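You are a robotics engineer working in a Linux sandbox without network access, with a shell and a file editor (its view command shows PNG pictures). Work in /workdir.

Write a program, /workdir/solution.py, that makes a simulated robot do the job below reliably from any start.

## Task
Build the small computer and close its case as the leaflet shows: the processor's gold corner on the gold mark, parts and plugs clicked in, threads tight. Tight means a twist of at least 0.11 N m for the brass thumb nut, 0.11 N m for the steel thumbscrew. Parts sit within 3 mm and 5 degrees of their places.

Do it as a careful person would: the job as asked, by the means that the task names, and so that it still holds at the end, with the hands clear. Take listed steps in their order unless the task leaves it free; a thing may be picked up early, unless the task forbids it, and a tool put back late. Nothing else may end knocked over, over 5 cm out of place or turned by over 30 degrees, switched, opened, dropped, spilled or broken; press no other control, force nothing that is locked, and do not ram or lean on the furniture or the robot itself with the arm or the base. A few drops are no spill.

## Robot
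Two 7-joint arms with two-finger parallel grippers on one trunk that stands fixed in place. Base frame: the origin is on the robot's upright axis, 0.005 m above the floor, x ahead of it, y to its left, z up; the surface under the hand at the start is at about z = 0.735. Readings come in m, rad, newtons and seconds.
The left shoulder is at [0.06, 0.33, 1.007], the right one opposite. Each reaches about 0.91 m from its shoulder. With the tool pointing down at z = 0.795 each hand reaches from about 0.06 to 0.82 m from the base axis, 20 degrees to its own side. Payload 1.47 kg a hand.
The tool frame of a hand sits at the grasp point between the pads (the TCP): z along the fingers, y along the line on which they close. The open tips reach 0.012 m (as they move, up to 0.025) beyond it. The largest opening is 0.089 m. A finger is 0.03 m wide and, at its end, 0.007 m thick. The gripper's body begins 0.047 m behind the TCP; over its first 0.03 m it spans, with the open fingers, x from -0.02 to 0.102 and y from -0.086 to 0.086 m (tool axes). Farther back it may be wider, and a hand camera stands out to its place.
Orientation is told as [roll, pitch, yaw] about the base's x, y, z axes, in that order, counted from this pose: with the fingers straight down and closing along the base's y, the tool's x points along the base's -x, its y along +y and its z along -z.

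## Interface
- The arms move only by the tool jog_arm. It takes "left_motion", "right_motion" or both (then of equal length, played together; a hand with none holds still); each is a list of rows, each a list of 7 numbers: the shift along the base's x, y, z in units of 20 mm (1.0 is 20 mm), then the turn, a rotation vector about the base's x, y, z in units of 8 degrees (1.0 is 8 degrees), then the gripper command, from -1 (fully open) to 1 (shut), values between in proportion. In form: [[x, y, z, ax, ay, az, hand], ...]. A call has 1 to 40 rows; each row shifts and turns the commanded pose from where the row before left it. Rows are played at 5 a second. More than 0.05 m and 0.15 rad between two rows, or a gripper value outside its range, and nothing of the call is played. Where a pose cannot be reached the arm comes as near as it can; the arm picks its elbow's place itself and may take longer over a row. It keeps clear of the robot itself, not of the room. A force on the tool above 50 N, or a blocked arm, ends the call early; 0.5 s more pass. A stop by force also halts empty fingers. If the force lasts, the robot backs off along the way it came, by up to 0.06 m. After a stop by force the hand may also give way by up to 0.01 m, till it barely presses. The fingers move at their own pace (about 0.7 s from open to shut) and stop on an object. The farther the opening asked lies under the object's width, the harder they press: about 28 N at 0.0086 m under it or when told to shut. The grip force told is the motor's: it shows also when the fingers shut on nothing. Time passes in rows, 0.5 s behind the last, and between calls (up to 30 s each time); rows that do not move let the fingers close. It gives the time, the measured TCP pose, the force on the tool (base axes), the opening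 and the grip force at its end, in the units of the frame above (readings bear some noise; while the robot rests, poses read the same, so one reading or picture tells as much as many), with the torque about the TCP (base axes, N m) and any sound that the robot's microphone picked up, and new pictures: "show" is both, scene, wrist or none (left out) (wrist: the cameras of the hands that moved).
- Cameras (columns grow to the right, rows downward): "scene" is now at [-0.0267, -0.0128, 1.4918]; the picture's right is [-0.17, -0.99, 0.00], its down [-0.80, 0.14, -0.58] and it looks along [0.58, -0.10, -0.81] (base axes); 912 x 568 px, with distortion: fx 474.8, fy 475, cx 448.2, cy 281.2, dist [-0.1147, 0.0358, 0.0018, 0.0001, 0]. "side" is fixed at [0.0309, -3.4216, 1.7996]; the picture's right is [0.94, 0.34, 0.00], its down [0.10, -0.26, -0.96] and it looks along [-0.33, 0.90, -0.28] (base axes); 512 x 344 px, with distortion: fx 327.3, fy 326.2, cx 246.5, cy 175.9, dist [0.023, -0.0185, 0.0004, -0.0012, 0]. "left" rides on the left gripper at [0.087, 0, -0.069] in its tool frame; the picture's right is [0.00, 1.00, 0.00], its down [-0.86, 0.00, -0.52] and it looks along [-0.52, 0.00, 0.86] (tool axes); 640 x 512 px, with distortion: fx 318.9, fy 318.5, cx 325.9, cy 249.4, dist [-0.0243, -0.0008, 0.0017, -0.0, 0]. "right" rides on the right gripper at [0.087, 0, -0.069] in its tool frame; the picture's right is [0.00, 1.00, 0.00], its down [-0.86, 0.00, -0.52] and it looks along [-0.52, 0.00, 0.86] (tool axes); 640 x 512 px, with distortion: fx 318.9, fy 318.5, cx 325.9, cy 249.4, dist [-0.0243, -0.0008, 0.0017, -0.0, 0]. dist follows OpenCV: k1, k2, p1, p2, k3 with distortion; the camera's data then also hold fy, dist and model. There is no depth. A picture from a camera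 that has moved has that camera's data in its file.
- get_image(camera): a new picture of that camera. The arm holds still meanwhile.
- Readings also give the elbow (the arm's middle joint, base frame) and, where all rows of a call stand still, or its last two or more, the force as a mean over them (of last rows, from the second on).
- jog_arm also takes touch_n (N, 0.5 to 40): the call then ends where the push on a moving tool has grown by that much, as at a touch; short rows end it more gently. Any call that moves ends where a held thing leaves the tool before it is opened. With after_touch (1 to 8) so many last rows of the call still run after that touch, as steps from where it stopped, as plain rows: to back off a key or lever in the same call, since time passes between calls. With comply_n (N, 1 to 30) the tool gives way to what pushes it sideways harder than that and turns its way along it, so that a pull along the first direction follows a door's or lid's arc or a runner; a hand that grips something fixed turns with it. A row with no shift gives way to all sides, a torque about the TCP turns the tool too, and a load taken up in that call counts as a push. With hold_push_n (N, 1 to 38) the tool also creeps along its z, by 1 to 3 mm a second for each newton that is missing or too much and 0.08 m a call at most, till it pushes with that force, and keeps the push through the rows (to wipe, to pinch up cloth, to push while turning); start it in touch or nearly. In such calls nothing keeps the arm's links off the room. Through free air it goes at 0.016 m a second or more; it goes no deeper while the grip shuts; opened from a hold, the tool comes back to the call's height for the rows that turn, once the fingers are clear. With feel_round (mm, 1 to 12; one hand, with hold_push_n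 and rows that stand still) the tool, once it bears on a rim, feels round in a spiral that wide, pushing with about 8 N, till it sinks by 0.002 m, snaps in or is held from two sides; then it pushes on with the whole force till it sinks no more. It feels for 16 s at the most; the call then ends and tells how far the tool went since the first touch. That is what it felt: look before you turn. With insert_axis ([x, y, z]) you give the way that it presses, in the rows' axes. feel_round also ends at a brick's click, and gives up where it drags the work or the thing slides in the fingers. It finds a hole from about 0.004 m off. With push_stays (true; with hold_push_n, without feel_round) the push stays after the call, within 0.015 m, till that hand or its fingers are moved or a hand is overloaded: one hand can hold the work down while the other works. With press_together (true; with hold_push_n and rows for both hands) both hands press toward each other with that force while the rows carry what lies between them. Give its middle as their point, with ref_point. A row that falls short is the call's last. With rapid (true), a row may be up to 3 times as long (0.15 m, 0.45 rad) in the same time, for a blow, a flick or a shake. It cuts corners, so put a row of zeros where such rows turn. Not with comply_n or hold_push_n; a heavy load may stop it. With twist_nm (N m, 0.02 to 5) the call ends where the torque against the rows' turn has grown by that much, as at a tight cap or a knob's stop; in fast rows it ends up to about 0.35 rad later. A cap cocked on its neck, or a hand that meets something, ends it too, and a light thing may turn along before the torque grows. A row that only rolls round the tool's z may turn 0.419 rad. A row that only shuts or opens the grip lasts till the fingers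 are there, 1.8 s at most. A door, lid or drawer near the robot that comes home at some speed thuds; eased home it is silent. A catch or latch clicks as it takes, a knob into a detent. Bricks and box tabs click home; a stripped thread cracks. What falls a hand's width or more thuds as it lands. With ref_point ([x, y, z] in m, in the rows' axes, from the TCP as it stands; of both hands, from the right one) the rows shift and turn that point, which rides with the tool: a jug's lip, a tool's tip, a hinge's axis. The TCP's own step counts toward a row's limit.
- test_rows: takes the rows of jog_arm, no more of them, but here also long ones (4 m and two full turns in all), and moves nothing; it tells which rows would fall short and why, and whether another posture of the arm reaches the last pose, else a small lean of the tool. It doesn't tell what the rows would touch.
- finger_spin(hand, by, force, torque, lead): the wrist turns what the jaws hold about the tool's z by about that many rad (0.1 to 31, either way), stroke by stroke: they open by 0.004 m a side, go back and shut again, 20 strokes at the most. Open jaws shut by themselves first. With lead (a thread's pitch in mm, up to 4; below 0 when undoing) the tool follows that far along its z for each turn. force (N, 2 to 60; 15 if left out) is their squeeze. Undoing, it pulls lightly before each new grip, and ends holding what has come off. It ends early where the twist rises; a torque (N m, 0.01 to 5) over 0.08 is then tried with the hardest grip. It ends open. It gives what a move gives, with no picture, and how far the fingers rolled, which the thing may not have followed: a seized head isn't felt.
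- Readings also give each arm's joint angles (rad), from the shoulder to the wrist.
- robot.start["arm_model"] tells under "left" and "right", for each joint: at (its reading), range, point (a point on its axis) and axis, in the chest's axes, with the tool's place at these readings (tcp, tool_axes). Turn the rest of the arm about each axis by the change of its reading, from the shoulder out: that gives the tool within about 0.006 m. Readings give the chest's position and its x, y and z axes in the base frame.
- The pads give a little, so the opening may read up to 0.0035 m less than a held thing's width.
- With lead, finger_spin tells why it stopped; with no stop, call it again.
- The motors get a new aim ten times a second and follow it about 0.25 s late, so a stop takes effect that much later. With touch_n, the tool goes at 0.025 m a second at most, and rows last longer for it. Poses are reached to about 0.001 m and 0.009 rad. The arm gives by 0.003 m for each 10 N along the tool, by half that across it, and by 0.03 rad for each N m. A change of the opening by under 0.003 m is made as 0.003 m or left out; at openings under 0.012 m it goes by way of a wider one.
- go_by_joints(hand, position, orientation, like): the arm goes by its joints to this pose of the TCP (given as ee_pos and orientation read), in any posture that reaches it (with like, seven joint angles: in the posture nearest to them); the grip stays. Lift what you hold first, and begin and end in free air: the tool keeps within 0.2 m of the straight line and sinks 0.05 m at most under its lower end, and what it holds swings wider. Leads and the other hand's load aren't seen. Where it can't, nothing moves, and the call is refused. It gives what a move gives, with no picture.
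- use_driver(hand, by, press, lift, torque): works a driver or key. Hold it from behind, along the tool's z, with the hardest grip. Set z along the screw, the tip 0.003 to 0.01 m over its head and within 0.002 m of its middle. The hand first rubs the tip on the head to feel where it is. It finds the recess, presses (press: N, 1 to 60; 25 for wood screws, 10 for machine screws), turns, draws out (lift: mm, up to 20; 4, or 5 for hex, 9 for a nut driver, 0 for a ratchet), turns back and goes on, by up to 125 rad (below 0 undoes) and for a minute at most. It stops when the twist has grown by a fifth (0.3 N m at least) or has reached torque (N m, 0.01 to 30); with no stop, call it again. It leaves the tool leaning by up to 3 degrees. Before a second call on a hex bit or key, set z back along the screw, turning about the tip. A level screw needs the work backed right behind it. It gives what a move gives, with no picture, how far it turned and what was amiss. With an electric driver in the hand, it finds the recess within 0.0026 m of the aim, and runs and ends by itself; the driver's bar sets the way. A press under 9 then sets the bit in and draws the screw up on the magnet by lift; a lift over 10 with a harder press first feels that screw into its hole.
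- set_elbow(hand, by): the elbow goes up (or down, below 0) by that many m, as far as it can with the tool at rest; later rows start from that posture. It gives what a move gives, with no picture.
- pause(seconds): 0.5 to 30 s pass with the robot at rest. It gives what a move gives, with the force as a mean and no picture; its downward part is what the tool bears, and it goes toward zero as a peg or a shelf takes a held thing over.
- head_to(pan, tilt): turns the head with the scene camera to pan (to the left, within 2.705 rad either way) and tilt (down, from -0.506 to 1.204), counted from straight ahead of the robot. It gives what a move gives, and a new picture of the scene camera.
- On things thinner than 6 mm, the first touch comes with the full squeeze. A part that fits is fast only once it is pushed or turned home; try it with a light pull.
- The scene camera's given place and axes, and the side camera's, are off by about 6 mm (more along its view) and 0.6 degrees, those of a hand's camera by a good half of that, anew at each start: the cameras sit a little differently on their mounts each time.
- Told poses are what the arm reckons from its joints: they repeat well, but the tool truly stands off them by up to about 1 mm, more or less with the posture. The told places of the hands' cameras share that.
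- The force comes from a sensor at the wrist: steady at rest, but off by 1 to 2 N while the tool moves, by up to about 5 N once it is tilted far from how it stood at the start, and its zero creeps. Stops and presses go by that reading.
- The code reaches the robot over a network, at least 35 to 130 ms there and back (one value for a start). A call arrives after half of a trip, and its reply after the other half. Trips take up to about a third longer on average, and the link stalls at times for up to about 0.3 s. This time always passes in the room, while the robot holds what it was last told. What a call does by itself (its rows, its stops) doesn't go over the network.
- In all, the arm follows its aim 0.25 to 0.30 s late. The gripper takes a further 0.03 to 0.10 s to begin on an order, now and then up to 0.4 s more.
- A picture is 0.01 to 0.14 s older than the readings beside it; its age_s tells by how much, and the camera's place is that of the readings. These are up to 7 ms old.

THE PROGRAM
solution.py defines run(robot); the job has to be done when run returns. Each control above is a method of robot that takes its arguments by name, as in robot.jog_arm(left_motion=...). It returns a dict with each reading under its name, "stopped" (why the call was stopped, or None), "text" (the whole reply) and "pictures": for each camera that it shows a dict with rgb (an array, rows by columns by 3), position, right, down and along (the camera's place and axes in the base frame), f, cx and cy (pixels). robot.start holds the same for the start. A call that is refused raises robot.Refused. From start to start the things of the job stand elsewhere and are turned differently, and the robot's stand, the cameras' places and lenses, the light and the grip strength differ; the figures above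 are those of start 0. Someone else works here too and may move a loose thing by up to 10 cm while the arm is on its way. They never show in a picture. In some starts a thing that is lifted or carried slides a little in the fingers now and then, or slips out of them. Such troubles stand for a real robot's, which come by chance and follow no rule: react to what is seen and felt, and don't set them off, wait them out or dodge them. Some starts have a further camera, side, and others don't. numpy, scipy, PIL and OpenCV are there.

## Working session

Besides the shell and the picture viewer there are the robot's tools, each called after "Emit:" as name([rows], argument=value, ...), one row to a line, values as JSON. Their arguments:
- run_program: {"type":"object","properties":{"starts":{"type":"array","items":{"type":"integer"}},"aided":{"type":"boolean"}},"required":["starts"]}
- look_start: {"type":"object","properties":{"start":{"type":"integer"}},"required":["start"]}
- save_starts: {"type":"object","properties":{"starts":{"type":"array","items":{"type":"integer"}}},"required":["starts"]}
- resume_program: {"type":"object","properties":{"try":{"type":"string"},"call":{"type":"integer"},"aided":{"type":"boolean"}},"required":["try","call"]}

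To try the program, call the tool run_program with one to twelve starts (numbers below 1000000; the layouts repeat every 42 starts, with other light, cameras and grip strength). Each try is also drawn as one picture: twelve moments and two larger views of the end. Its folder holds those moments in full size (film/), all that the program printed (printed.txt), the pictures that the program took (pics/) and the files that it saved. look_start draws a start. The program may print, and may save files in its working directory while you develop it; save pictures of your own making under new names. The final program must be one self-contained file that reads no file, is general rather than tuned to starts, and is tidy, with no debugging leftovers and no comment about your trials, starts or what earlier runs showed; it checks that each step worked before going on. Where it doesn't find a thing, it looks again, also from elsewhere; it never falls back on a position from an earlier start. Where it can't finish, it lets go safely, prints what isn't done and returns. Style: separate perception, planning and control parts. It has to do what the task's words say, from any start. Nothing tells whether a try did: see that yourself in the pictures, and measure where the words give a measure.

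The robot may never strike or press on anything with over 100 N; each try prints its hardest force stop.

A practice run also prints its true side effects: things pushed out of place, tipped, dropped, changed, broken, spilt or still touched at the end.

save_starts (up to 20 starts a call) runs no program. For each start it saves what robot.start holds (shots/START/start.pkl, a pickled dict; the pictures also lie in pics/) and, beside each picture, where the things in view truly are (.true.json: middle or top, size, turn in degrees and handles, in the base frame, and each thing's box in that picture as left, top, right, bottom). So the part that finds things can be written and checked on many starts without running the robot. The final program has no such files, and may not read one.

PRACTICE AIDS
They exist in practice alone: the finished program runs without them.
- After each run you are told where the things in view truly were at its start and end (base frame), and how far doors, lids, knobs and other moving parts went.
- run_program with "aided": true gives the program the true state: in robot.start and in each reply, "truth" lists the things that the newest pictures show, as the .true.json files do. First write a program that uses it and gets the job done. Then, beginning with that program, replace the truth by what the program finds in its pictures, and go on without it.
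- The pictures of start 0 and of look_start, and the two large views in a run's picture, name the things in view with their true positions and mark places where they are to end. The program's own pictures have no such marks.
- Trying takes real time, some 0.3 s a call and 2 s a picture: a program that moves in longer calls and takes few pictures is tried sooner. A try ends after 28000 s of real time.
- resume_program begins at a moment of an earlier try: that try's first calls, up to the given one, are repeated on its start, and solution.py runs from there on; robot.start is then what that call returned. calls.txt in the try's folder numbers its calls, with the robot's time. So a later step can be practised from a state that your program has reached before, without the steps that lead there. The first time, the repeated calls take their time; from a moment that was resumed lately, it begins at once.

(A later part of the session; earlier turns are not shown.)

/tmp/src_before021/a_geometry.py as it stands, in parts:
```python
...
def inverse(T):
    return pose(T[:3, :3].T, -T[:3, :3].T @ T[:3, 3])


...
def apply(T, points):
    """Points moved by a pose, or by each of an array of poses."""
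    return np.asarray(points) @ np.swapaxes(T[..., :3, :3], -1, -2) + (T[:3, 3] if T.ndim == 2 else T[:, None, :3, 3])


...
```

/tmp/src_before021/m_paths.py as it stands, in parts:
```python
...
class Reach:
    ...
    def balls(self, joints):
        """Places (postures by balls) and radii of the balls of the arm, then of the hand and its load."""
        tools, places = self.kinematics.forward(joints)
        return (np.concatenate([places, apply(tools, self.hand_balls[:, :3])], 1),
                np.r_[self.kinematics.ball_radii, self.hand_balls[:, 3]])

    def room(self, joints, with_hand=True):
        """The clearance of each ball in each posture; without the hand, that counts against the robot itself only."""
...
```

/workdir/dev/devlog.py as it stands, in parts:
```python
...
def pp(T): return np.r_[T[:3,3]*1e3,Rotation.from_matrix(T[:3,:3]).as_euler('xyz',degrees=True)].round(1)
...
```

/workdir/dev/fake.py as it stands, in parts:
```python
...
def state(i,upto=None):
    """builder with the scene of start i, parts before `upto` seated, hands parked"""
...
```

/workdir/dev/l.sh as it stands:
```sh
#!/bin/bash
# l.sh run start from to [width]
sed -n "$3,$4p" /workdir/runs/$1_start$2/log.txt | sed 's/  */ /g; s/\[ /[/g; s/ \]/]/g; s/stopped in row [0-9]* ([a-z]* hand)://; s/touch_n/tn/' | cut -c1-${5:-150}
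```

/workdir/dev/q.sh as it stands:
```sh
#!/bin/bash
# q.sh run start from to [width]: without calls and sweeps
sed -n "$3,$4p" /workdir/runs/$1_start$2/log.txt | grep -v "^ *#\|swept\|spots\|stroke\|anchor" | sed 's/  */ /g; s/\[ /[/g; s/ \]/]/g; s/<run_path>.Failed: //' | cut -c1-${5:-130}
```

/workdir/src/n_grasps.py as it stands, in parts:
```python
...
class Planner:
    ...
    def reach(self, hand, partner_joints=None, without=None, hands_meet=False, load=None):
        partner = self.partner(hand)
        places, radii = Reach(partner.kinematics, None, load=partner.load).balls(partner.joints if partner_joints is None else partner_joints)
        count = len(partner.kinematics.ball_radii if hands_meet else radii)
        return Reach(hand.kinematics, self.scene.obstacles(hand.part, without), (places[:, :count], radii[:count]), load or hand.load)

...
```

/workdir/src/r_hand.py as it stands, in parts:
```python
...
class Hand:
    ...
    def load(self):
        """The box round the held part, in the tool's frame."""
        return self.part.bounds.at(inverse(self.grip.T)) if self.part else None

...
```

View /tmp/m.png

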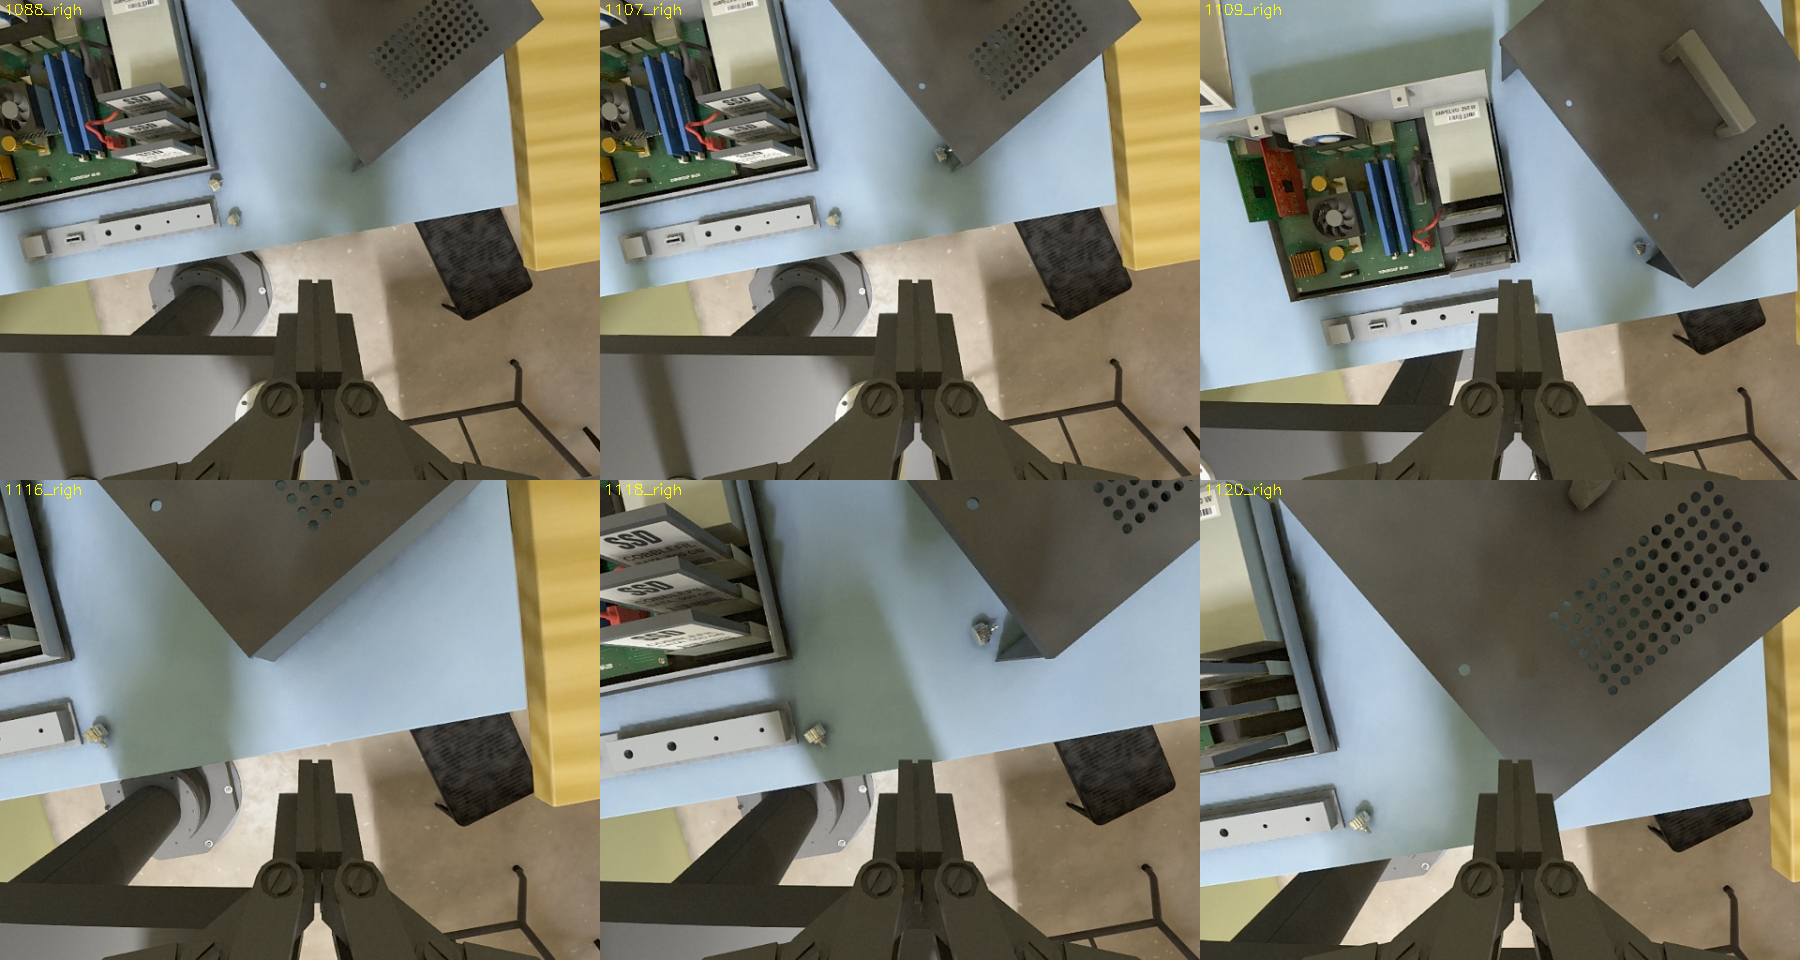

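```bash
cd /workdir; dev/l.sh 022 46 1424 1445 250 | cut -c1-250; echo; dev/l.sh 022 47 1622 1737 210 | grep -vE "anchor|  follow" | cut -c1-190 | awk 'NR<22 || NR>36' | head -90
```

```text
 pick left 16 cost 5.65 width 3.5 open 21.4 [356.8 224. 775.2 -180. 0. 20.4]
 #1117 t=1966.3 L jog p [354.9 217.1 995.] err [0.1 -0.1 0.2] F [-0.3 -1. 0.4] w 20.7 
 #1118 t=1969.4 L go_ p [356.6 224.1 890.4] err [-0.2 0.1 0.2] F [-0.1 -0.8 0.4] w 20.7 
 #1119 t=1970.6 L jog p [356.1 223.6 830.4] err [-0.7 -0.4 0.2] F [0. -0.9 0.6] w 20.7 
 follow left thumbscrew near 0.58 far 0.58 c 0.72 n 124 moved [-0.64 -0.49 -0.06 0. -0. -0.61]
 #1121 t=1971.5 L jog p [356.1 223.3 809.9] err [-0.1 0. -0.2] F [-0.1 -1. 0.5] w 20.7 
 #1122 t=1974.1 L jog {'tn': 6} p [356.3 223.1 775.2] err [0.1 -0.2 0.1] F [0. -0.9 0.4] w 20.7 
 #1123 t=1975.1 L jog p [356.3 223.1 775.2] err [0.1 -0.2 0.1] F [0. -0.7 0.3] w 3.6 
 #1124 t=1977.1 L jog {'tn': 14} p [356.4 222.8 806.] err [0.2 -0.5 0.9] F [0. -0.9 0.3] w 3.6 
 follow left thumbscrew near 0.58 far 0.63 c 0.23 n 53 moved [-0.29 0.35 0.05 -0.05 0.58 -0.09]
 hand over 7 cost 5.08 + 1.21 [450.7 222.7 910.5 126.8 44.1 47.] [434.6 174.7 934.1 126.9 -44.1 132.9]
 #1126 t=1979.6 L jog p [356.1 223.5 894.9] err [-0.1 0.2 -0.2] F [0.3 -0.9 0.1] w 3.6 
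 #1127 t=1981.5 L go_ p [449.4 317.1 897.3] err [-214.4 -132.8 -171.7] F [-0.5 -0.8 -0.1] w 3.6 stopped (left hand): the arm was blocked (forearm on something outside) {'the left forearm leant on something, up to 52 N': '', 'UNLIKE': [-0.81, 0.28, 1.
FAILED <run_path>.Failed: the left arm was stopped on its way
PART left thumbscrew cpu 182
 #1128 t=1982.7 L jog {'tn': 14} p [451.9 318.6 908.5] err [2.5 1.5 1.2] F [0. -0.9 0.1] w 3.6 {'the left forearm leant on something, up to 20 N': ''}
 follow left thumbscrew near 0.67 far 0.69 c 0.17 n 48 moved [-0.03 0.2 -0.41 -0.03 1.18 0.17]
 hand over 7 cost 5.09 + 1.18 [424.4 211.4 927.6 -155.8 40.2 160.] [466.6 182.6 945.5 -134.2 0.3 34.5]
 #1130 t=1994.4 L go_ p [459.2 330.3 905.] err [-209.4 -35.5 -115.3] F [-0.1 -0.9 0.2] w 3.6 stopped (left hand): the arm was blocked (forearm on something outside) {'the left forearm leant on something, up to 36 N': '', 'hardest press of base, trunk
FAILED <run_path>.Failed: the left arm was stopped on its way
PART left thumbscrew cpu 192
 #1131 t=1995.6 L jog {'tn': 14} p [458.7 328.9 914.2] err [-0.5 -1.4 -0.8] F [-0.1 -0.9 0.2] w 3.6 {'the left forearm leant on something, up to 21 N': '', 'hardest press of base, trunk or arm so far': '34 N'}

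 #1274 t=2272.6 L go_ p [572.5 192.5 986.6] err [-0.1 -0. 0.8] F [-1. -1.4 -2.5] w 3.5 
 #1275 t=2273.6 R jog p [400.9 -429. 1130.] err [0.9 1. -0.] F [0. -0.1 0.] w 35.5 
 #1276 t=2277.2 R go_ p [572.6 26. 987.] err [-0. -0.7 -0.3] F [1.6 0.2 0.7] w 35.5 
 #1277 t=2278.4 R jog p [572.5 101.5 987.3] err [0.2 -0.2 0.1] F [1.4 0.4 1.] w 35.5 
 follow right thumbscrew near 0.53 far 0.67 c 0.75 n 80 moved [-0.23 -1.25 -2.74 -4.84 -0.02 1.66]
 #1279 t=2279.3 R jog p [574. 100.1 989.5] err [0.1 -0.6 -0.3] F [1.6 0.3 0.7] w 35.5 
 #1280 t=2281.9 R jog {'tn': 6} p [572.9 135.8 987.7] err [0.2 0.3 0.9] F [1.3 0.2 0.8] w 35.5 
 #1281 t=2283.1 R jog p [573.1 135.6 987.7] err [0.4 0.1 0.9] F [2. 0. 0.8] w 18.0 
 #1282 t=2284.1 L jog p [572.4 192.7 986.3] err [-0.2 0.2 0.5] F [-1.1 -1. -2.2] w 16.0 
 #1283 t=2286.3 L jog p [573.2 301.8 985.9] err [0.1 -0.7 -0.2] F [-1.1 -1.4 -2.5] w 16.0 
 seat cost 0.83 open 35.9 [682.5 -133.7 890.1 180. -0. -38.5]
 #1284 t=2288.9 L go_ p [399.7 339.8 1129.8] err [-0.3 -0.2 -0.2] F [-1.2 -1.1 -0.7] w 16.0 
 #1285 t=2291.7 R go_ p [566.7 52.9 1082.7] err [-0.6 -0.1 -0.1] F [0.3 0.3 0.1] w 18.0 
 #1286 t=2293.7 R go_ p [682.5 -133.5 925.7] err [-0.1 0.2 -0.7] F [0.2 0. -0.7] w 18.0 
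 #1287 t=2294.9 R jog p [682. -133.6 905.2] err [-0.5 0.1 -1.2] F [-0.1 0.1 -0.4] w 18.0 
 #1288 t=2295.9 L jog p [400.4 339.3 1129.9] err [0.4 -0.7 -0.1] F [-1. -0.8 -0.5] w 0.0 
 #1289 t=2300.7 L go_ p [549.5 -117.8 955.6] err [0.3 0.1 0.2] F [0.8 -0.4 -0.1] w 0.0 
 watch 
 follow right thumbscrew near 0.54 far 0.56 c 0.48 n 155 moved [-0.58 0.4 1.76 -0.05 -5.96 0.01]
 over seat [3.43 0.14 14.83 0.06 -5.42 0.3]
 #1292 t=2302.4 R jog p [681.8 -132.1 908.] err [-0.1 0.5 -0.1] F [0.3 0. -0.6] w 18.0 
 wiggled 2.6 [1.92 -0.52 7.47 0.18 -0.33 -0.14] [0.08 0.02 0.04]
 #1304 t=2334.4 R jog p [681.7 -131.6 901.] err [0.1 0.2 -0.] F [0.7 0.2 -0.1] w 18.0 
 #1305 t=2335.6 R jog {'tn': 3} p [681.7 -131.6 901.] err [0.1 0.2 10.5] F [0.5 0. 0.2] w 18.0  TOUCH 
 down? [1.93 -0.53 7.47 0.46 -0.28 -0.24]
 #1306 t=2336.8 R jog p [682.2 -132.9 909.7] err [-0.2 0.4 -0.2] F [0.2 0.1 -0.4] w 18.0 
FAILED <run_path>.Failed: the right thumbscrew did not go into its seat
PART right thumbscrew cpu 196
 #1307 t=2338.0 R jog {'tn': 14} p [682.1 -133.1 919.5] err [-0.4 0.3 -0.4] F [0.2 0.2 -0.7] w 18.0 
 seat cost 0.78 open 35.9 [682.5 -133.4 893.6 179.9 -7.2 -38.5]
 #1308 t=2349.0 L go_ p [555.4 79.1 1003.7] err [0.1 -0. -0.2] F [0.4 -0.4 -0.1] w 0.0 
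 #1309 t=2352.0 L go_ p [400.2 339.6 1130.5] err [0.2 -0.4 0.5] F [-0.7 -0.6 -0.6] w 0.0 
 #1310 t=2353.0 R jog p [681.9 -133.1 929.6] err [-0.6 0.3 -0.3] F [0.2 0. -0.5] w 18.0 
 #1311 t=2354.0 R go_ p [683. -133.2 929.3] err [0.5 0.2 -0.5] F [0.2 0.1 -0.7] w 18.0 
 #1312 t=2355.8 R jog p [682.1 -132.8 909.9] err [-0.4 0.6 0.] F [0.3 0.1 -0.8] w 18.0 
 #1313 t=2359.8 L go_ p [556.1 79.5 1003.6] err [0.5 0.5 -0.1] F [0.8 -0.6 0.1] w 0.0 {'UNLIKE': [-0.23, 0.0, 0.23, 0.0, -0.01, 0.0, 0.01]}
 #1314 t=2361.5 L go_ p [549.3 -117.4 956.1] err [0.2 0.1 -0.5] F [0.5 -0.5 -0.6] w 0.0 
 watch 
 follow right thumbscrew near 0.50 far 0.59 c 0.48 n 153 moved [2.7 -0.02 -0.7 -1.32 -9.38 -0.17]
 over seat [2.35 0.9 19.8 1.44 -9.8 -0.09]
 #1317 t=2363.2 R jog p [678.7 -130.9 908.3] err [-0.3 -0.1 0.3] F [0.4 0.2 -0.5] w 18.0 
 follow right thumbscrew near 0.50 far 0.51 c 0.55 n 147 moved [0.09 0.07 0.23 0.1 -0.27 0.03]
 over seat [2.86 0.73 17.62 -0.13 -0.2 -0.02]
 #1320 t=2365.8 R jog p [679.2 -130.7 902.7] err [-0. 0.2 0.6] F [1.3 0.4 1.5] w 18.0 
 #1321 t=2367.1 R jog {'tn': 3} p [679. -130.6 902.7] err [-0.2 0.3 14.6] F [0.1 0. 0.7] w 18.0  TOUCH 
 down? [0.53 -0.14 10.92 -0.13 -0.26 -0.02]
 #1322 t=2373.1 R jog p [678.8 -130.9 902.7] err [0.5 0.3 3.2] F [-0.2 -0.1 3.5] w 18.0 
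 wiggled 0.6 [0.14 0.49 10.97 0.25 0.26 -0.02] [-0.07 0.04 0.02]
 #1323 t=2374.3 R jog p [678.9 -130.9 902.7] err [0.1 -0. -0.] F [0.1 0.1 0.1] w 18.0 
 #1324 t=2380.3 R jog p [678.7 -130.2 902.7] err [0.4 1. 3.2] F [0. 1.1 3.2] w 18.0 
 wiggled 1.2 [0.65 0. 10.97 0.25 0.26 -0.02] [-0.05 0.04 0.03]
 #1325 t=2381.5 R jog p [678.7 -130.3 902.6] err [-0. -0.1 -0.1] F [0.4 0.1 -0.4] w 18.0 
 #1326 t=2387.5 R jog p [677.7 -130.4 900.3] err [-0.6 0.8 0.9] F [-0.6 2.4 2.] w 17.5 
 wiggled 1.8 [1.43 0.74 8.55 0.2 0.09 -0.] [0.04 0.1 0.03]
 #1327 t=2388.7 R jog p [677.7 -130.3 900.3] err [0. 0.1 0.] F [0.6 1.3 0.] w 17.5 
 #1328 t=2390.0 R jog {'tn': 3} p [677.8 -130.3 900.3] err [0.1 0.1 11.5] F [0.6 0.7 -0.1] w 17.5  TOUCH 
 down? [1.38 0.64 8.56 0.25 0.14 -0.02]
 #1329 t=2396.0 R jog p [676.7 -126.9 896.9] err [-1.7 4.3 -0.2] F [-3.6 4.2 0.6] w 18.0 
 wiggled 2.6 [4.84 -1.39 5.1 0.14 -0.43 0.24] [0.05 0.08 -0.05]
 #1330 t=2397.2 R jog p [676.7 -126.9 896.9] err [0. 0. 0.] F [0.3 0.6 -0.3] w 18.0 
 FELT right thumbscrew [4.76 -1.39 5.12 0.14 -0.31 0.3]
 #1331 t=2403.0 R jog p [684.2 -125. 896.7] err [-0.7 1.5 2.6] F [10.4 5.5 2.] w 18.0 {'right hand out of reach, approached as far as the arm can': 'row 14 (row 14: the arm is stretched; sho
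 #1332 t=2404.2 R jog p [684.2 -125. 896.7] err [0. 0. 0.] F [10.6 5.6 2.2] w 18.0 
 started [5.23 -1.73 4.93 0.16 -0.42 -78.]
 centre by [2.82 -4.28 5.86 -0.75 9.34 -0.06]
 #1333 t=2406.1 R jog p [684.3 -125.2 896.7] err [0.1 -0.2 -0.] F [-0.3 0.2 -0.2] w 26.5 
 #1334 t=2406.9 R jog p [684.3 -125.1 896.8] err [4.3 7.9 4.8] F [-0.1 0.2 -0.5] w 26.5 {'right hand out of reach, approached as far as the arm can': 'row 1 (row 1: the arm is stretched; sho
FAILED <run_path>.Failed: the right hand was stopped on its way
PART right thumbscrew cpu 207
 #1335 t=2407.9 R jog p [684.3 -125.1 896.8] err [0. 0. 0.] F [0.1 0.2 -0.4] w 18.0 
 #1336 t=2409.6 R jog {'tn': 14} p [684.2 -125.1 896.8] err [-0.1 0. -10.] F [0.7 0.4 -0.5] w 18.0  TOUCH 
 #1337 t=2410.6 R jog p [684.3 -125.1 896.8] err [0. 0. 0.] F [1.9 0.6 -0.5] w 18.0 
 seat cost 0.80 open 35.9 [677.9 -133.8 891.8 -178.9 -16.9 -8.7]
 FELT right thumbscrew [3.51 -4.18 5.01 -0.17 -0.64 -108.11]
 #1338 t=2424.3 L go_ p [110.5 3.5 992.3] err [0.2 0.4 0.4] F [-2.1 -2. -1.4] w 0.0 
 #1339 t=2426.8 L go_ p [399.9 339.2 1130.1] err [-0.1 -0.8 0.1] F [-1.3 -0.8 -0.5] w 0.0 
 #1340 t=2427.9 R jog p [684.3 -125.4 896.8] err [-2.1 8.2 2.3] F [12.2 3.3 0.9] w 18.0 {'right hand out of reach, approached as far as the arm can': 'row 2 (row 2: the arm is stretched; sho
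 #1341 t=2429.1 R jog p [684.3 -125.4 896.8] err [0. 0. 0.] F [11.1 2.7 1.4] w 18.0 
 started [3.47 -4.29 4.95 -0.87 -0.71 -111.41]
 centre by [2.31 -4.5 5.78 -1.04 10.08 -0.09]
 #1342 t=2430.9 R jog p [684.3 -125.4 896.7] err [-0. 0. -0.1] F [-0.3 0.3 -0.2] w 26.5 
 #1343 t=2431.7 R jog p [684.3 -125.4 896.8] err [4.1 7.3 4.8] F [-0.1 0.2 -0.3] w 26.5 {'right hand out of reach, approached as far as the arm can': 'row 1 (row 1: the arm is stretched; sho
FAILED <run_path>.Failed: the right hand was stopped on its way
PART right thumbscrew cpu 217
 #1344 t=2432.7 R jog p [684.4 -125.4 896.8] err [0.1 -0. -0.] F [0.5 0.3 -0.2] w 18.0 
 #1345 t=2433.9 R jog {'tn': 14} p [684.1 -125.5 896.8] err [-0.2 -0.1 -10.] F [0.5 0.8 -0.3] w 18.0  TOUCH 
 #1346 t=2434.9 R jog p [684. -125.4 896.4] err [-0.3 0. -0.4] F [2.6 0.4 -0.2] w 18.0 
 seat cost 0.80 open 35.9 [677.9 -133.8 891.8 -178.9 -16.9 -8.7]
 FELT right thumbscrew [3.76 -4.24 4.55 -0.87 -0.71 -111.35]
 #1347 t=2445.2 R jog p [684.2 -125.9 896.4] err [-1.4 8.2 2.4] F [10.5 1.2 0.7] w 18.0 {'right hand out of reach, approached as far as the arm can': 'row 3 (row 3: the arm is stretched; sho
```

```bash
cd /workdir; export OMP_NUM_THREADS=1; grep -l "leant" runs/0{18,19,20,21,22}*/log.txt; sed -n '1437p;1443p;1449p' runs/022_start46/log.txt | cut -c1-10; grep "leant" runs/022_start46/log.txt | cut -c100-420; dev/q.sh 022 47 1775 1900 150 | cut -c1-130 | awk 'NR<9 || NR>26'; cat src/m_paths.py src/k_kinematics.py
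```

```text
runs/018_start26/log.txt
runs/021_start2/log.txt
runs/022_start46/log.txt
FAILED <ru
FAILED <ru
FAILED <ru
.6 stopped (left hand): the arm was blocked (forearm on something outside) {'the left forearm leant on something, up to 52 N': '', 'UNLIKE': [-0.81, 0.28, 1.11, -0.02, 1.74, 0.26, -2.22]}
1] w 3.6  {'the left forearm leant on something, up to 20 N': ''}
.6 stopped (left hand): the arm was blocked (forearm on something outside) {'the left forearm leant on something, up to 36 N': '', 'hardest press of base, trunk or arm so far': '34 N', 'UNLIKE': [-0.63, 0.37, 0.96, -0.2, 2.05, -0.07, -0.06]}
 0.2] w 3.6  {'the left forearm leant on something, up to 21 N': '', 'hardest press of base, trunk or arm so far': '34 N'}
.6 stopped (left hand): the arm was blocked (forearm on something outside) {'the left forearm leant on something, up to 64 N': '', 'hardest press of base, trunk or arm so far': '64 N', 'UNLIKE': [-0.53, 0.08, 0.91, -0.09, 2.03, 0.19, -2.38]}
FAILED the right hand was stopped on its way
PART right thumbscrew cpu 253
 seat cost 0.80 open 35.9 [677.9 -133.8 891.8 -178.9 -16.9 -8.7]
 FELT right thumbscrew [3.37 -4.5 4.84 -3.9 -1.77 -126.66]
 started [3.23 -4.66 4.83 -4.24 -1.97 -129.55]
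 centre by [3.41 -5.17 7.99 -1.13 -13.13 0.13]
HAND_BALLS = np.array([(0, side * y, z, r) for side in (-1, 1)
                       for y, z, r in ((0.015, 0.005, 0.025), (0.04, -0.005, 0.025), (0.06, -0.055, 0.03))]
                      + [(0, 0, -0.09, 0.055), (0.094, 0, -0.082, 0.025)])
SHOULDER_BALLS = (0, 0.11), (0.14, 0.06)  # depth under the shoulder and radius
FOLLOW_LIMIT = 1.0


class Reach:
    """Postures and joint paths of one arm that keep off the obstacles and off the other arm's balls."""

    def __init__(self, kinematics, obstacles, other_balls=None, load=None):
        self.kinematics, self.obstacles, self.other_balls = kinematics, obstacles, other_balls
        self.hand_balls = HAND_BALLS if load is None else np.vstack([HAND_BALLS, np.c_[load.corners(), np.full(8, 0.005)]])

    def balls(self, joints):
        """Places (postures by balls) and radii of the balls of the arm, then of the hand and its load."""
        tools, places = self.kinematics.forward(joints)
        return (np.concatenate([places, apply(tools, self.hand_balls[:, :3])], 1),
                np.r_[self.kinematics.ball_radii, self.hand_balls[:, 3]])

    def room(self, joints, with_hand=True):
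        """The clearance of each ball in each posture; without the hand, that counts against the robot itself only."""
        places, radii = self.balls(joints)
        arm, room = len(self.kinematics.ball_radii), np.ones(places.shape[:2])
        count = len(radii) if with_hand else arm
        room[:, :count] = self.obstacles.distance(places[:, :count])
        for depth, radius in SHOULDER_BALLS:
            room[:, arm:] = np.minimum(room[:, arm:], np.linalg.norm(places[:, arm:] - self.kinematics.shoulder + depth * Z, axis=2) - radius)
        if self.other_balls is not None:
            others, other_radii = self.other_balls
            apart = cdist(places.reshape(-1, 3), others.reshape(-1, 3)) - np.tile(other_radii, len(others))
            room = np.minimum(room, apart.min(1).reshape(room.shape))
        return room - radii

    def hand_room(self, T):
        """The clearance of the hand and its load at a tool pose, or at each of an array of them."""
        return (self.obstacles.distance(apply(T, self.hand_balls[:, :3])) - self.hand_balls[:, 3]).min(-1)

    def above(self, T):
        """The tool pose, raised until the hand and its load are clear of the obstacles."""
        poses = np.array([shift(z=height) @ T for height in np.arange(0, 0.25, 0.01)])
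        room = self.hand_room(poses)
        return poses[np.argmax(room > min(0.02, room.max() - 0.003))]

    def strain(self, joints):
        """How awkward each posture is."""
        swivel = self.kinematics.swivel(self.kinematics.forward(joints)[1])
        return (0.5 * swivel ** 2 + 0.06 * joints[:, 2] ** 2 + 0.04 * joints[:, 4] ** 2
                + 32 * np.maximum(0, 0.25 - self.kinematics.margin(joints)) ** 2
                + 3 * np.maximum(0, 0.8 - joints[:, 3]) + 2 * np.maximum(0, 0.35 - np.abs(joints[:, 5])))

    def posture(self, poses, near=None, pull=0.05):
        """The best posture at the first pose from which the tool can go straight through the others, and its cost."""
        costs, later = 0, None
        for T in reversed(poses):
            joints = self.kinematics.postures(T)
            if not len(joints):
                return None, np.inf
            own = self.strain(joints)
            keep = np.argsort(own)[:70]
            joints, room = joints[keep], self.room(joints[keep], with_hand=False).min(1)
            own = np.where(room > 0.005, own[keep] / len(poses) + 1500 * np.maximum(0, 0.045 - room) ** 2, np.inf)
            if later is not None:
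                change = np.abs(joints[:, None] - later).max(2)
                own += (costs + np.where(change < FOLLOW_LIMIT, change ** 2, np.inf)).min(1)
            costs, later = own, joints
        if near is not None:
            costs = costs + pull * np.abs(later - near).max(1) + 0.3 * (later[:, 5] * near[5] < 0)
        return later[costs.argmin()], costs.min()

    def passable(self, start, end):
        """Whether the straight way between two postures is free."""
        room = self.room(np.linspace(start, end, 4 + int(np.abs(end - start).max() / 0.08)))
        return np.all(room > np.minimum(0.025, room[[0, -1]].min(0) - 0.004))

    def legs(self, start, end):
        """The straight way between two postures, cut into legs that are as direct as the robot demands."""
        tips, middle = self.kinematics.forward(np.linspace(start, end, 15))[0][:, :3, 3], (start + end) / 2
        if (tips[:, 2].min() > tips[[0, -1], 2].min() - 0.04
                and np.linalg.norm(tips - np.linspace(tips[0], tips[-1], 15), axis=1).max() < 0.17):
            return [end]
        return self.legs(start, middle) + self.legs(middle, end)

    def stopovers(self, start, end):
        """Postures near the way between two others, with the tool raised or drawn in."""
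        for arm_share, roll_share in ((0, 0), (1, 1), (0.5, 0.5), (0, 1), (1, 0), (0.5, 0), (0.5, 1)):
            joints = start + (end - start) * np.r_[[arm_share] * 6, roll_share]
            T = self.kinematics.forward(joints)[0][0]
            inward = unit((0.4, self.kinematics.shoulder[1] * 0.7, T[2, 3]) - T[:3, 3])
            for offset in (0 * Z, 0.07 * Z, 0.16 * Z, -0.1 * T[:3, 2], 0.04 * Z + 0.14 * inward, 0.22 * Z + 0.12 * inward):
                options = self.kinematics.postures(shift(*offset) @ T)
                if len(options):
                    options = options[np.argsort(np.sum((options - joints) ** 2, 1))[:30]]
                    yield options[np.minimum(self.room(options).min(1), 0.04).argmax()]

    def scattered(self, start, end):
        """Easy, free postures scattered round the way between two others, most densely at its ends."""
        chance = np.random.default_rng(0)
        shares, spreads = chance.uniform(-0.5, 1.5, (2000, 1)).clip(0, 1), chance.uniform(0.1, 0.45, (2000, 1))
        joints = start + (end - start) * shares + spreads * chance.normal(size=(2000, 7))
        easy = self.strain(joints) < 0.4 + self.strain(np.array([start, end])).max()
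        return joints[easy & (self.kinematics.margin(joints) > 0.08) & (self.room(joints).min(1) > 0.045)][:150]

    def route_among(self, nodes):
        """The quickest free way from the first of some postures to the second, or None."""
        times = 0.9 + cdist(nodes, nodes)
        for _ in range(8 * len(nodes)):
            length, before = dijkstra(times, indices=0, return_predecessors=True)
            if not np.isfinite(length[1]):
                break
            path = [1]
            while path[0]:
                path.insert(0, before[path[0]])
            blocked = next((leg for leg in zip(path, path[1:]) if not self.passable(*nodes[list(leg)])), None)
            if blocked is None:
                return [joints for leg in zip(path, path[1:]) for joints in self.legs(*nodes[list(leg)])]
            times[blocked] = np.inf
        return None

    def route(self, start, end, trail, roundabout=True):
        """Postures to pass through on the way from one to another, if any. The trail by which the arm came may lead out again."""
        if self.passable(start, end):
            return self.legs(start, end)
        nodes = np.array([start, end, *trail, *(joints for joints in self.stopovers(start, end) if self.room(joints).min() > 0.015)])
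        return self.route_among(nodes) or roundabout and self.route_among(np.vstack([nodes, self.scattered(start, end)]))


def tool_to_see(target, direction, distance, toward):
    """The tool pose that puts the camera at a distance from the target, on the `toward` side of the fingers."""
    sight = facing(-direction, toward, target + direction * distance)
    return sight @ turn(Z * np.pi / 2) @ turn(X * -8 * DEG) @ inverse(CAMERA_ON_TOOL)
# ======================================================================================
# Planning: postures, paths, grasps and viewpoints
# ======================================================================================

TIGHTEST_FOLD = 2.85  # of the elbow: beyond it the wrist meets the arm's own foot
JOINT_STIFFNESS = np.array((1200, 1200, 800, 800, 800, 640, 640))
TOOL_GIVE = np.diag((0.17 * MM, 0.17 * MM, 0.3 * MM, 0.028, 0.028, 0.028))


class Kinematics:
    """Closed-form kinematics of one arm, built from the model that the robot tells."""

    def __init__(self, model, chest):
        self.at = np.array(model["at"])
        self.low, self.high = np.array(model["range"]).T
        self.high[3] = TIGHTEST_FOLD
        self.points = apply(chest, model["point"])
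        self.axes = unit(np.array(model["axis"]) @ chest[:3, :3].T)
        tool_axes = Rotation.from_matrix(np.array(model["tool_axes"]).T).as_matrix()
        self.tool = chest @ pose(tool_axes, model["tcp"])
        shoulder, upper, elbow, wrist, flange = self.points[[0, 2, 3, 4, 6]]
        hinge, ahead, across = self.axes[3], self.axes[4] * np.sign(self.axes[4] @ (wrist - elbow)), self.axes[5]
        balls = [(2, elbow, 0.06), (4, wrist, 0.055), (1, shoulder - 0.07 * self.axes[1], 0.065),
                 (2, (shoulder + upper) / 2, 0.065), (3, elbow + 0.095 * hinge, 0.06),
                 (3, wrist - 0.27 * ahead + 0.07 * hinge, 0.055), (4, wrist + 0.035 * across, 0.055),
                 (4, wrist - 0.085 * ahead + 0.035 * across, 0.05), (5, wrist - 0.02 * across, 0.055),
                 (5, flange - self.axes[6] * ((flange - wrist) @ self.axes[6]), 0.055), (5, flange, 0.05)]
        balls += [(3, wrist - back * ahead, 0.055) for back in (0.12, 0.18, 0.25)]
        self.ball_links, self.ball_places, self.ball_radii = (np.array(column) for column in zip(*balls))
        self.shoulder = shoulder

    def forward(self, joints):
        """Tool poses and the places of the balls that stand for the arm, for an array of postures."""
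        angles = np.atleast_2d(joints) - self.at
        T, places = np.eye(4), np.zeros((len(angles), len(self.ball_links), 3))
        for link, (axis, point, angle) in enumerate(zip(self.axes, self.points, angles.T)):
            step = np.tile(np.eye(4), (len(angles), 1, 1))
            step[:, :3, :3] = axis_rotations(axis, angle)
            step[:, :3, 3] = point - step[:, :3, :3] @ point
            T = T @ step
            places[:, self.ball_links == link] = apply(T, self.ball_places[self.ball_links == link])
        return T @ self.tool, places

    def give(self, joints):
        """How far the tool is shifted and turned by each newton that pushes on it."""
        T, *nudged = self.forward(joints + 1e-4 * np.eye(8, 7, -1))[0]
        J = np.array([step_between(T, other) for other in nudged]).T / 1e-4
        return (J / JOINT_STIFFNESS @ J.T + TOOL_GIVE)[:, :3]

    @staticmethod
    def _two_turns(first, second, v, w, branch):
        """Angles a, b with rot(first, a) rot(second, b) v = w for square axes (NaN if none)."""
        along_first, along_second = w @ first, v @ second
        with np.errstate(invalid="ignore"):
            across = branch * np.sqrt(np.sum(v * v, -1) - along_first ** 2 - along_second ** 2 + 1e-9)
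        middle = np.outer(along_first, first) + np.outer(along_second, second) \
            + np.outer(across, np.cross(first, second))
        return angle_about(first, middle, w), angle_about(second, v, middle)

    def postures(self, T, count=150):
        """All postures within the joints' ranges that reach T, sampled along the last joint."""
        S, E, W, F = self.points[[0, 3, 4, 6]]
        a = self.axes
        t7 = np.tile(np.linspace(self.low[6], self.high[6], count) - self.at[6], 4)
        wrist_branch, shoulder_branch = np.repeat([[1, 1, -1, -1], [1, -1, 1, -1]], count, axis=1)
        G = T @ inverse(self.tool)
        R6 = G[:3, :3] @ axis_rotations(a[6], -t7)
        reach = S - apply(G, F) - R6 @ (W - F)
        upper, fore = np.linalg.norm(S - E), np.linalg.norm(W - E)
        bend = angle_about(a[3], S - E, W - E)
        with np.errstate(invalid="ignore"):
            t4 = np.sign(bend) * np.arccos((upper ** 2 + fore ** 2 - np.sum(reach ** 2, 1)) / (2 * upper * fore)) - bend
        t5, t6 = self._two_turns(a[4], a[5], np.einsum("nji,nj->ni", R6, reach),
                                 axis_rotations(a[3], -t4) @ (S - E) + E - W, wrist_branch)
        R3 = R6 @ axis_rotations(a[5], -t6) @ axis_rotations(a[4], -t5) @ axis_rotations(a[3], -t4)
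        t1, t2 = self._two_turns(a[0], a[1], np.tile(a[2], (len(t7), 1)), R3 @ a[2], shoulder_branch)
        t3 = angle_about(a[2], a[1], axis_rotations(a[1], -t2) @ axis_rotations(a[0], -t1) @ R3 @ a[1])
        middle = (self.low + self.high) / 2
        joints = middle + wrap(np.stack([t1, t2, t3, t4, t5, t6, t7], 1) + self.at - middle)
        return joints[self.margin(joints) > 0]

    def margin(self, joints):
        """How far each posture is from the nearest end of a joint's range."""
        return np.minimum(joints - self.low, self.high - joints).min(-1)

    def swivel(self, places):
        """How far the elbow is swung from straight up, about the line from shoulder to wrist."""
        elbow, line = places[:, 0] - self.shoulder, unit(places[:, 1] - self.shoulder)
        side = unit(np.cross(Z, line))
        return np.arctan2(np.sum(elbow * side, 1), np.sum(elbow * np.cross(line, side), 1))
```

```bash
cd /workdir; export OMP_NUM_THREADS=1; python3 dev/fits.py 022_start47 1278 1291 1316 1319 size=380 cols=4 pad=15
```

```text
(no output)
```

View /tmp/m.png

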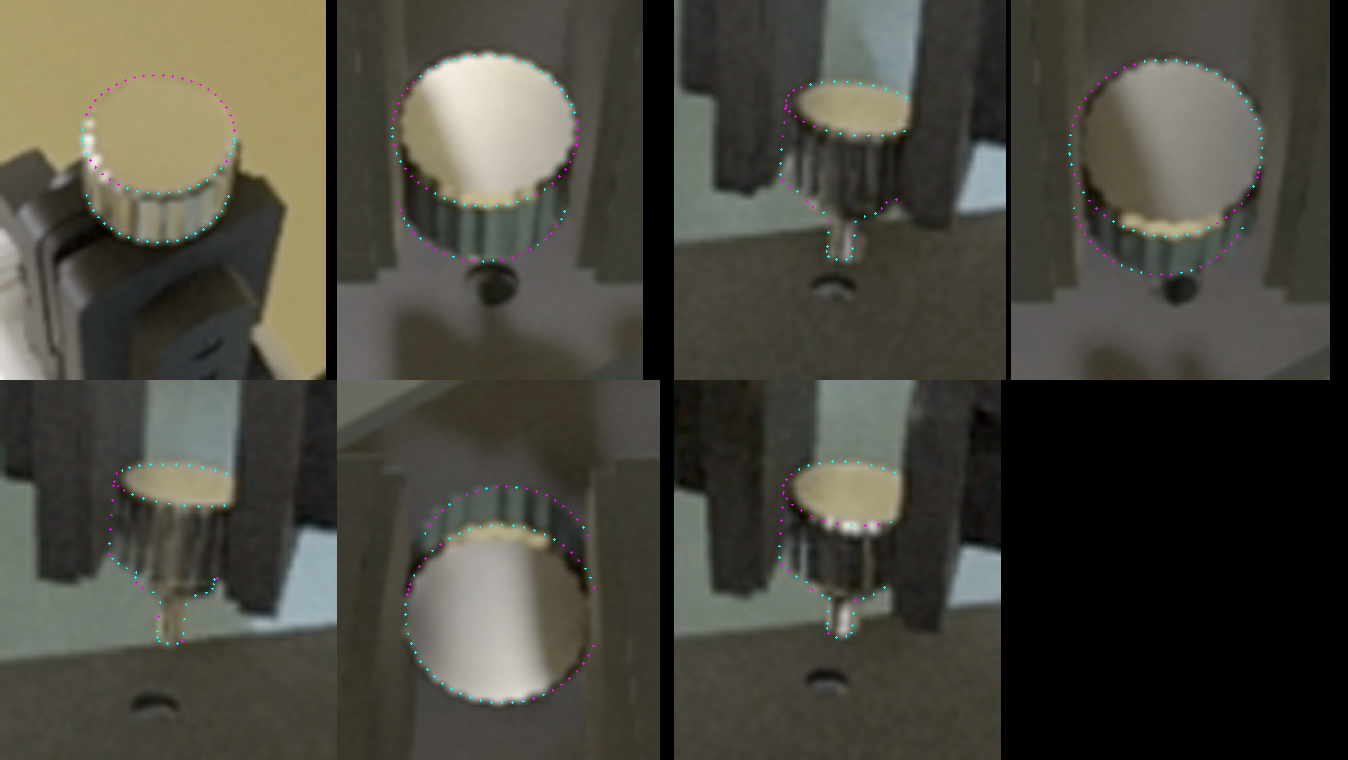

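```bash
cd /workdir; export OMP_NUM_THREADS=1; sed -n '1370,1900p' runs/022_start47/log.txt | grep -E "anchor|PART|over seat|FELT|RESULT|stroke (1|2|2.|3.) |centre by" | cut -c1-150 | awk 'NR<46 || NR>58'; tail -12 runs/022_start47/log.txt | cut -c1-200
cat > /tmp/a.py <<'E'
exec(open('/workdir/dev/lab.py').read()); exec(open('/workdir/dev/fake.py').read())
log=lambda *a:None
B,S,P,_=state(46,'left thumbscrew'); h=B.hands[0]
for n in (1129,1132):
    q=pickle.load(open(glob.glob(f'runs/022_start46/v_{n}_*')[0],'rb'))['q']; R=P.reach(h); pl,r=R.balls(q)
    print(q); print(np.c_[pl[0,:14]*1e3,apply(inverse(S.bench.T),pl[0,:14])*1e3,R.room(q)[0,:14]*1e3].round())
print(pp(S.leaflet.T),pp(S.bench.T),pp(S.case.T))
E
python3 /tmp/a.py; grep leant runs/018_start26/log.txt runs/021_start2/log.txt | cut -c1-330 | head -5
```

```text
    anchor 0.00 0 [0. 0. 0. 0. 0. 0.] 0.61 392 [ 0.27 -0.1   0.65  0.    0.03  0.03]
  over seat [  0.35  -0.31 126.62  -0.08   0.24  -0.05]
  FELT hood [ 0.64  0.45  1.52 -0.08  0.24 -0.05]
    anchor 0.00 0 [0. 0. 0. 0. 0. 0.] 0.00 0 [0. 0. 0. 0. 0. 0.]
  RESULT hood [ 1.44  0.8   0.45  0.   -0.09 -0.1 ]
PART left thumbscrew cpu 170
    anchor 0.97 1366 [ 0.91  0.87  0.29 -0.08  0.05  0.02] 0.79 539 [ 0.2   0.49  0.76 -0.14  0.   -0.06]
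  over seat [-1.55 -0.26 16.31 -0.33  0.32  0.  ]
  FELT left thumbscrew [-0.63  0.27  4.53  0.13  0.09  0.06]
  centre by [-1.75 -1.52  3.96 -0.11 -0.12  0.  ]
  stroke 1 False turned 1.61 F [-0.6 -2.5 -0.2] M [0.02 0.17 0.12] [-0.14 -0.01 -0.1 ]
  stroke 2 False turned 1.61 F [-2.7 -4.6 -0.5] M [0.01 0.18 0.11] [ 0.01 -0.15 -0.06]
  stroke 20 False turned 1.60 F [-2.8 -4.8  0. ] M [-0.03  0.14  0.11] [-0.09  0.   -0.09]
  stroke 21 False turned 1.60 F [-1.8 -4.3 -0.4] M [-0.02  0.11  0.09] [-0.11 -0.08 -0.07]
  stroke 22 False turned 1.60 F [-4.  -5.6  0.2] M [-0.02  0.13  0.08] [-0.11 -0.05 -0.07]
  stroke 23 True turned 1.12 F [ 0.  -0.6 -0.5] M [-0.03  0.15  0.08] [ 0.03 -0.1  -0.13]
  stroke 24 True turned 0.25 F [-1.   1.5  0.1] M [-0.03  0.14  0.12] [ 0.02  0.   -0.09]
    anchor 0.95 1217 [ 0.07 -0.08 -0.08 -0.06  0.07 -0.  ]
  RESULT left thumbscrew [-0.99  0.37 -0.1  -0.1  -0.32  0.  ]
PART right thumbscrew cpu 183
    anchor 0.56 231 [-0.85  0.81 -0.1   0.32  0.33 -0.15] 0.77 235 [ 0.88 -0.19  0.71 -0.07 -0.1   0.01]
  over seat [ 3.43  0.14 14.83  0.06 -5.42  0.3 ]
    anchor 0.47 211 [-0.35 -0.74 -1.84  0.09 -0.03 -0.03] 0.77 235 [ 0.17 -0.1  -0.05 -0.03 -0.03 -0.01]
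  over seat [ 2.46 -1.53 16.36 -0.04 -1.48  0.22]
PART right thumbscrew cpu 196
    anchor 0.42 257 [ 0.35 -0.39 -2.91 -0.14 -0.28  0.12] 0.77 235 [ 1.17 -0.1   0.6  -0.08 -0.11  0.07]
  over seat [ 2.35  0.9  19.8   1.44 -9.8  -0.09]
    anchor 0.46 231 [ 2.   -0.72 -0.68  0.06  0.26 -0.07] 0.77 233 [ 0.06 -0.18 -0.15 -0.01 -0.02 -0.02]
  over seat [ 2.86  0.73 17.62 -0.13 -0.2  -0.02]
  FELT right thumbscrew [ 4.76 -1.39  5.12  0.14 -0.31  0.3 ]
  centre by [ 2.82 -4.28  5.86 -0.75  9.34 -0.06]
PART right thumbscrew cpu 207
  FELT right thumbscrew [   3.51   -4.18    5.01   -0.17   -0.64 -108.11]
  centre by [ 2.31 -4.5   5.78 -1.04 10.08 -0.09]
PART right thumbscrew cpu 217
  FELT right thumbscrew [   3.76   -4.24    4.55   -0.87   -0.71 -111.35]
  centre by [ 1.45 -5.23  5.14 -1.54 10.93 -0.15]
PART right thumbscrew cpu 225
  FELT right thumbscrew [   3.13   -4.28    4.66   -2.16   -0.88 -117.53]
  centre by [ 1.04 -4.79  5.21 -1.65 11.45 -0.17]
PART right thumbscrew cpu 235
  FELT right thumbscrew [   2.98   -4.22    4.63   -2.68   -0.96 -120.48]
  centre by [ 0.21 -5.34  5.19 -1.53 11.96 -0.16]
PART right thumbscrew cpu 244
  FELT right thumbscrew [   3.48   -4.26    4.88   -3.29   -1.35 -123.59]
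      #1475 t=2760.4 R jog  p [ 682.1 -135.5  890.6] err [ 0.  -0.   0.1] F [ 0.   0.6 -0.3] w 26.7  
      #1476 t=2762.4 R jog  p [ 684.3 -135.2  889.7] err [ 0.3 -0.3 -0.3] F [-0.1  0.5 -0.1] w 26.7  
      #1477 t=2763.6 R jog  p [ 685.1 -134.4  890. ] err [ 1.1  0.5 -0. ] F [ 2.6  2.  -0.2] w 17.5  
      #1478 t=2764.8 R jog {'twist_nm': 0.16} p [ 684.6 -134.6  890. ] err [ 0.6  0.3 -0. ] F [ 0.8  1.7 -0.1] w 17.5 stopped in row 3 (right hand): the torque grew by the amount asked 
  stroke 25 True turned 0.15 F [ 0.8  1.7 -0.1] M [-0.25  0.05  0.04] [ 0.13 -0.08 -0.13]
      #1479 t=2765.8 R jog  p [ 684.6 -134.6  889.9] err [-0.   0.  -0.1] F [-0.1  0.5 -0.4] w 26.5  
      #1480 t=2766.6 R jog  p [ 684.6 -134.6  890. ] err [0. 0. 0.] F [ 0.   0.6 -0.2] w 30.5  
      #1481 t=2768.3 R jog  p [ 684.5 -135.2  929.9] err [-0.2 -0.6 -0.1] F [ 0.1  0.8 -0.3] w 30.5  
    anchor 0.72 530 [-1.42  1.72  3.76  0.07 -0.   -0.04]
    follow right thumbscrew near 0.60 far 0.85 c 0.66 n 63 moved [-2.5   4.19 -3.25  1.39  1.77  0.  ]
  RESULT right thumbscrew [ 3.47 -3.99 -3.24 -1.11 -1.95  0.  ]
      #1483 t=2771.4 R go_  p [ 399.7 -429.9 1129.9] err [-0.3  0.1 -0.1] F [0.2 0.7 0. ] w 30.5  
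[-1.38  0.67  1.76  2.23  2.26 -0.86 -1.85]
[[ 143.  491. 1243.  -57.  -84.  498.   46.]
 [ 423.  294. 1164.  166. -344.  418.  266.]
 [ 129.  317. 1007. -114. -249.  261.  197.]
 [  77.  419. 1122. -139. -138.  376.   95.]
 [ 175.  559. 1185.   -9.  -26.  440.  -12.]
 [ 267.  516. 1226.   69.  -90.  480.   57.]
 [ 398.  271. 1158.  136. -360.  413.  255.]
 [ 341.  325. 1191.   94. -294.  446.  266.]
 [ 438.  307. 1167.  183. -334.  421.  273.]
 [ 377.  350. 1141.  135. -278.  395.  245.]
 [ 406.  338. 1050.  160. -297.  304.  201.]
 [ 343.  370. 1210.  107. -250.  465.  217.]
 [ 303.  409. 1234.   78. -203.  488.  170.]
 [ 257.  453. 1261.   44. -149.  515.  116.]]
[-1.35  0.69  1.74  2.18  2.25 -0.92 -1.9 ]
[[ 151.  494. 1239.  -49.  -83.  493.   45.]
 [ 435.  300. 1170.  179. -341.  424.  273.]
 [ 128.  314. 1007. -115. -252.  261.  197.]
 [  81.  421. 1120. -135. -137.  375.   94.]
 [ 182.  561. 1179.   -3.  -26.  433.  -12.]
 [ 274.  521. 1222.   77.  -87.  477.   54.]
 [ 410.  276. 1164.  149. -358.  419.  262.]
 [ 352.  330. 1195.  106. -291.  449.  263.]
 [ 450.  314. 1172.  197. -331.  427.  279.]
 [ 387.  355. 1149.  146. -276.  403.  243.]
 [ 415.  345. 1057.  171. -292.  311.  209.]
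 [ 353.  376. 1212.  119. -247.  467.  214.]
 [ 312.  415. 1234.   88. -200.  488.  167.]
 [ 264.  459. 1259.   53. -145.  513.  112.]]
[734.6 378.4 745.8  -0.   -0.   12.9] [178.1 586.6 745.5  -0.   -0.   14.2] [570.7  20.7 745.7  -0.   -0.   14.2]
runs/018_start26/log.txt:      #612 t=1279.9 L jog  p [463.9 125.6 976.8] err [-20.  -28.5 -10.7] F [-0.3 -0.6 -1.2] w 11.6 stopped in row 29 (left hand): the arm was blocked (forearm on something outside) {'the left forearm leant on something, up to 41 N': '', 'hardest press of base, trunk or arm so far': '40 N'}
runs/021_start2/log.txt:      #301 t=504.9 L go_  p [ 517.6  310.6 1090.5] err [ -31.4  111.2 -271.8] F [-0.7 -0.6 -3.2] w 0.0 stopped (left hand): the arm was blocked {'the left forearm leant on something, up to 19 N': '', 'UNLIKE': [0.69, -0.07, -0.43, 0.05, 1.73, 0.16, -1.82]}
runs/021_start2/log.txt:      #302 t=507.0 L go_  p [ 560.   190.5 1220.2] err [0.  0.5 0.5] F [ 1.1 -0.9 -3.1] w 0.0  {'the left forearm leant on something, up to 12 N': ''}
```

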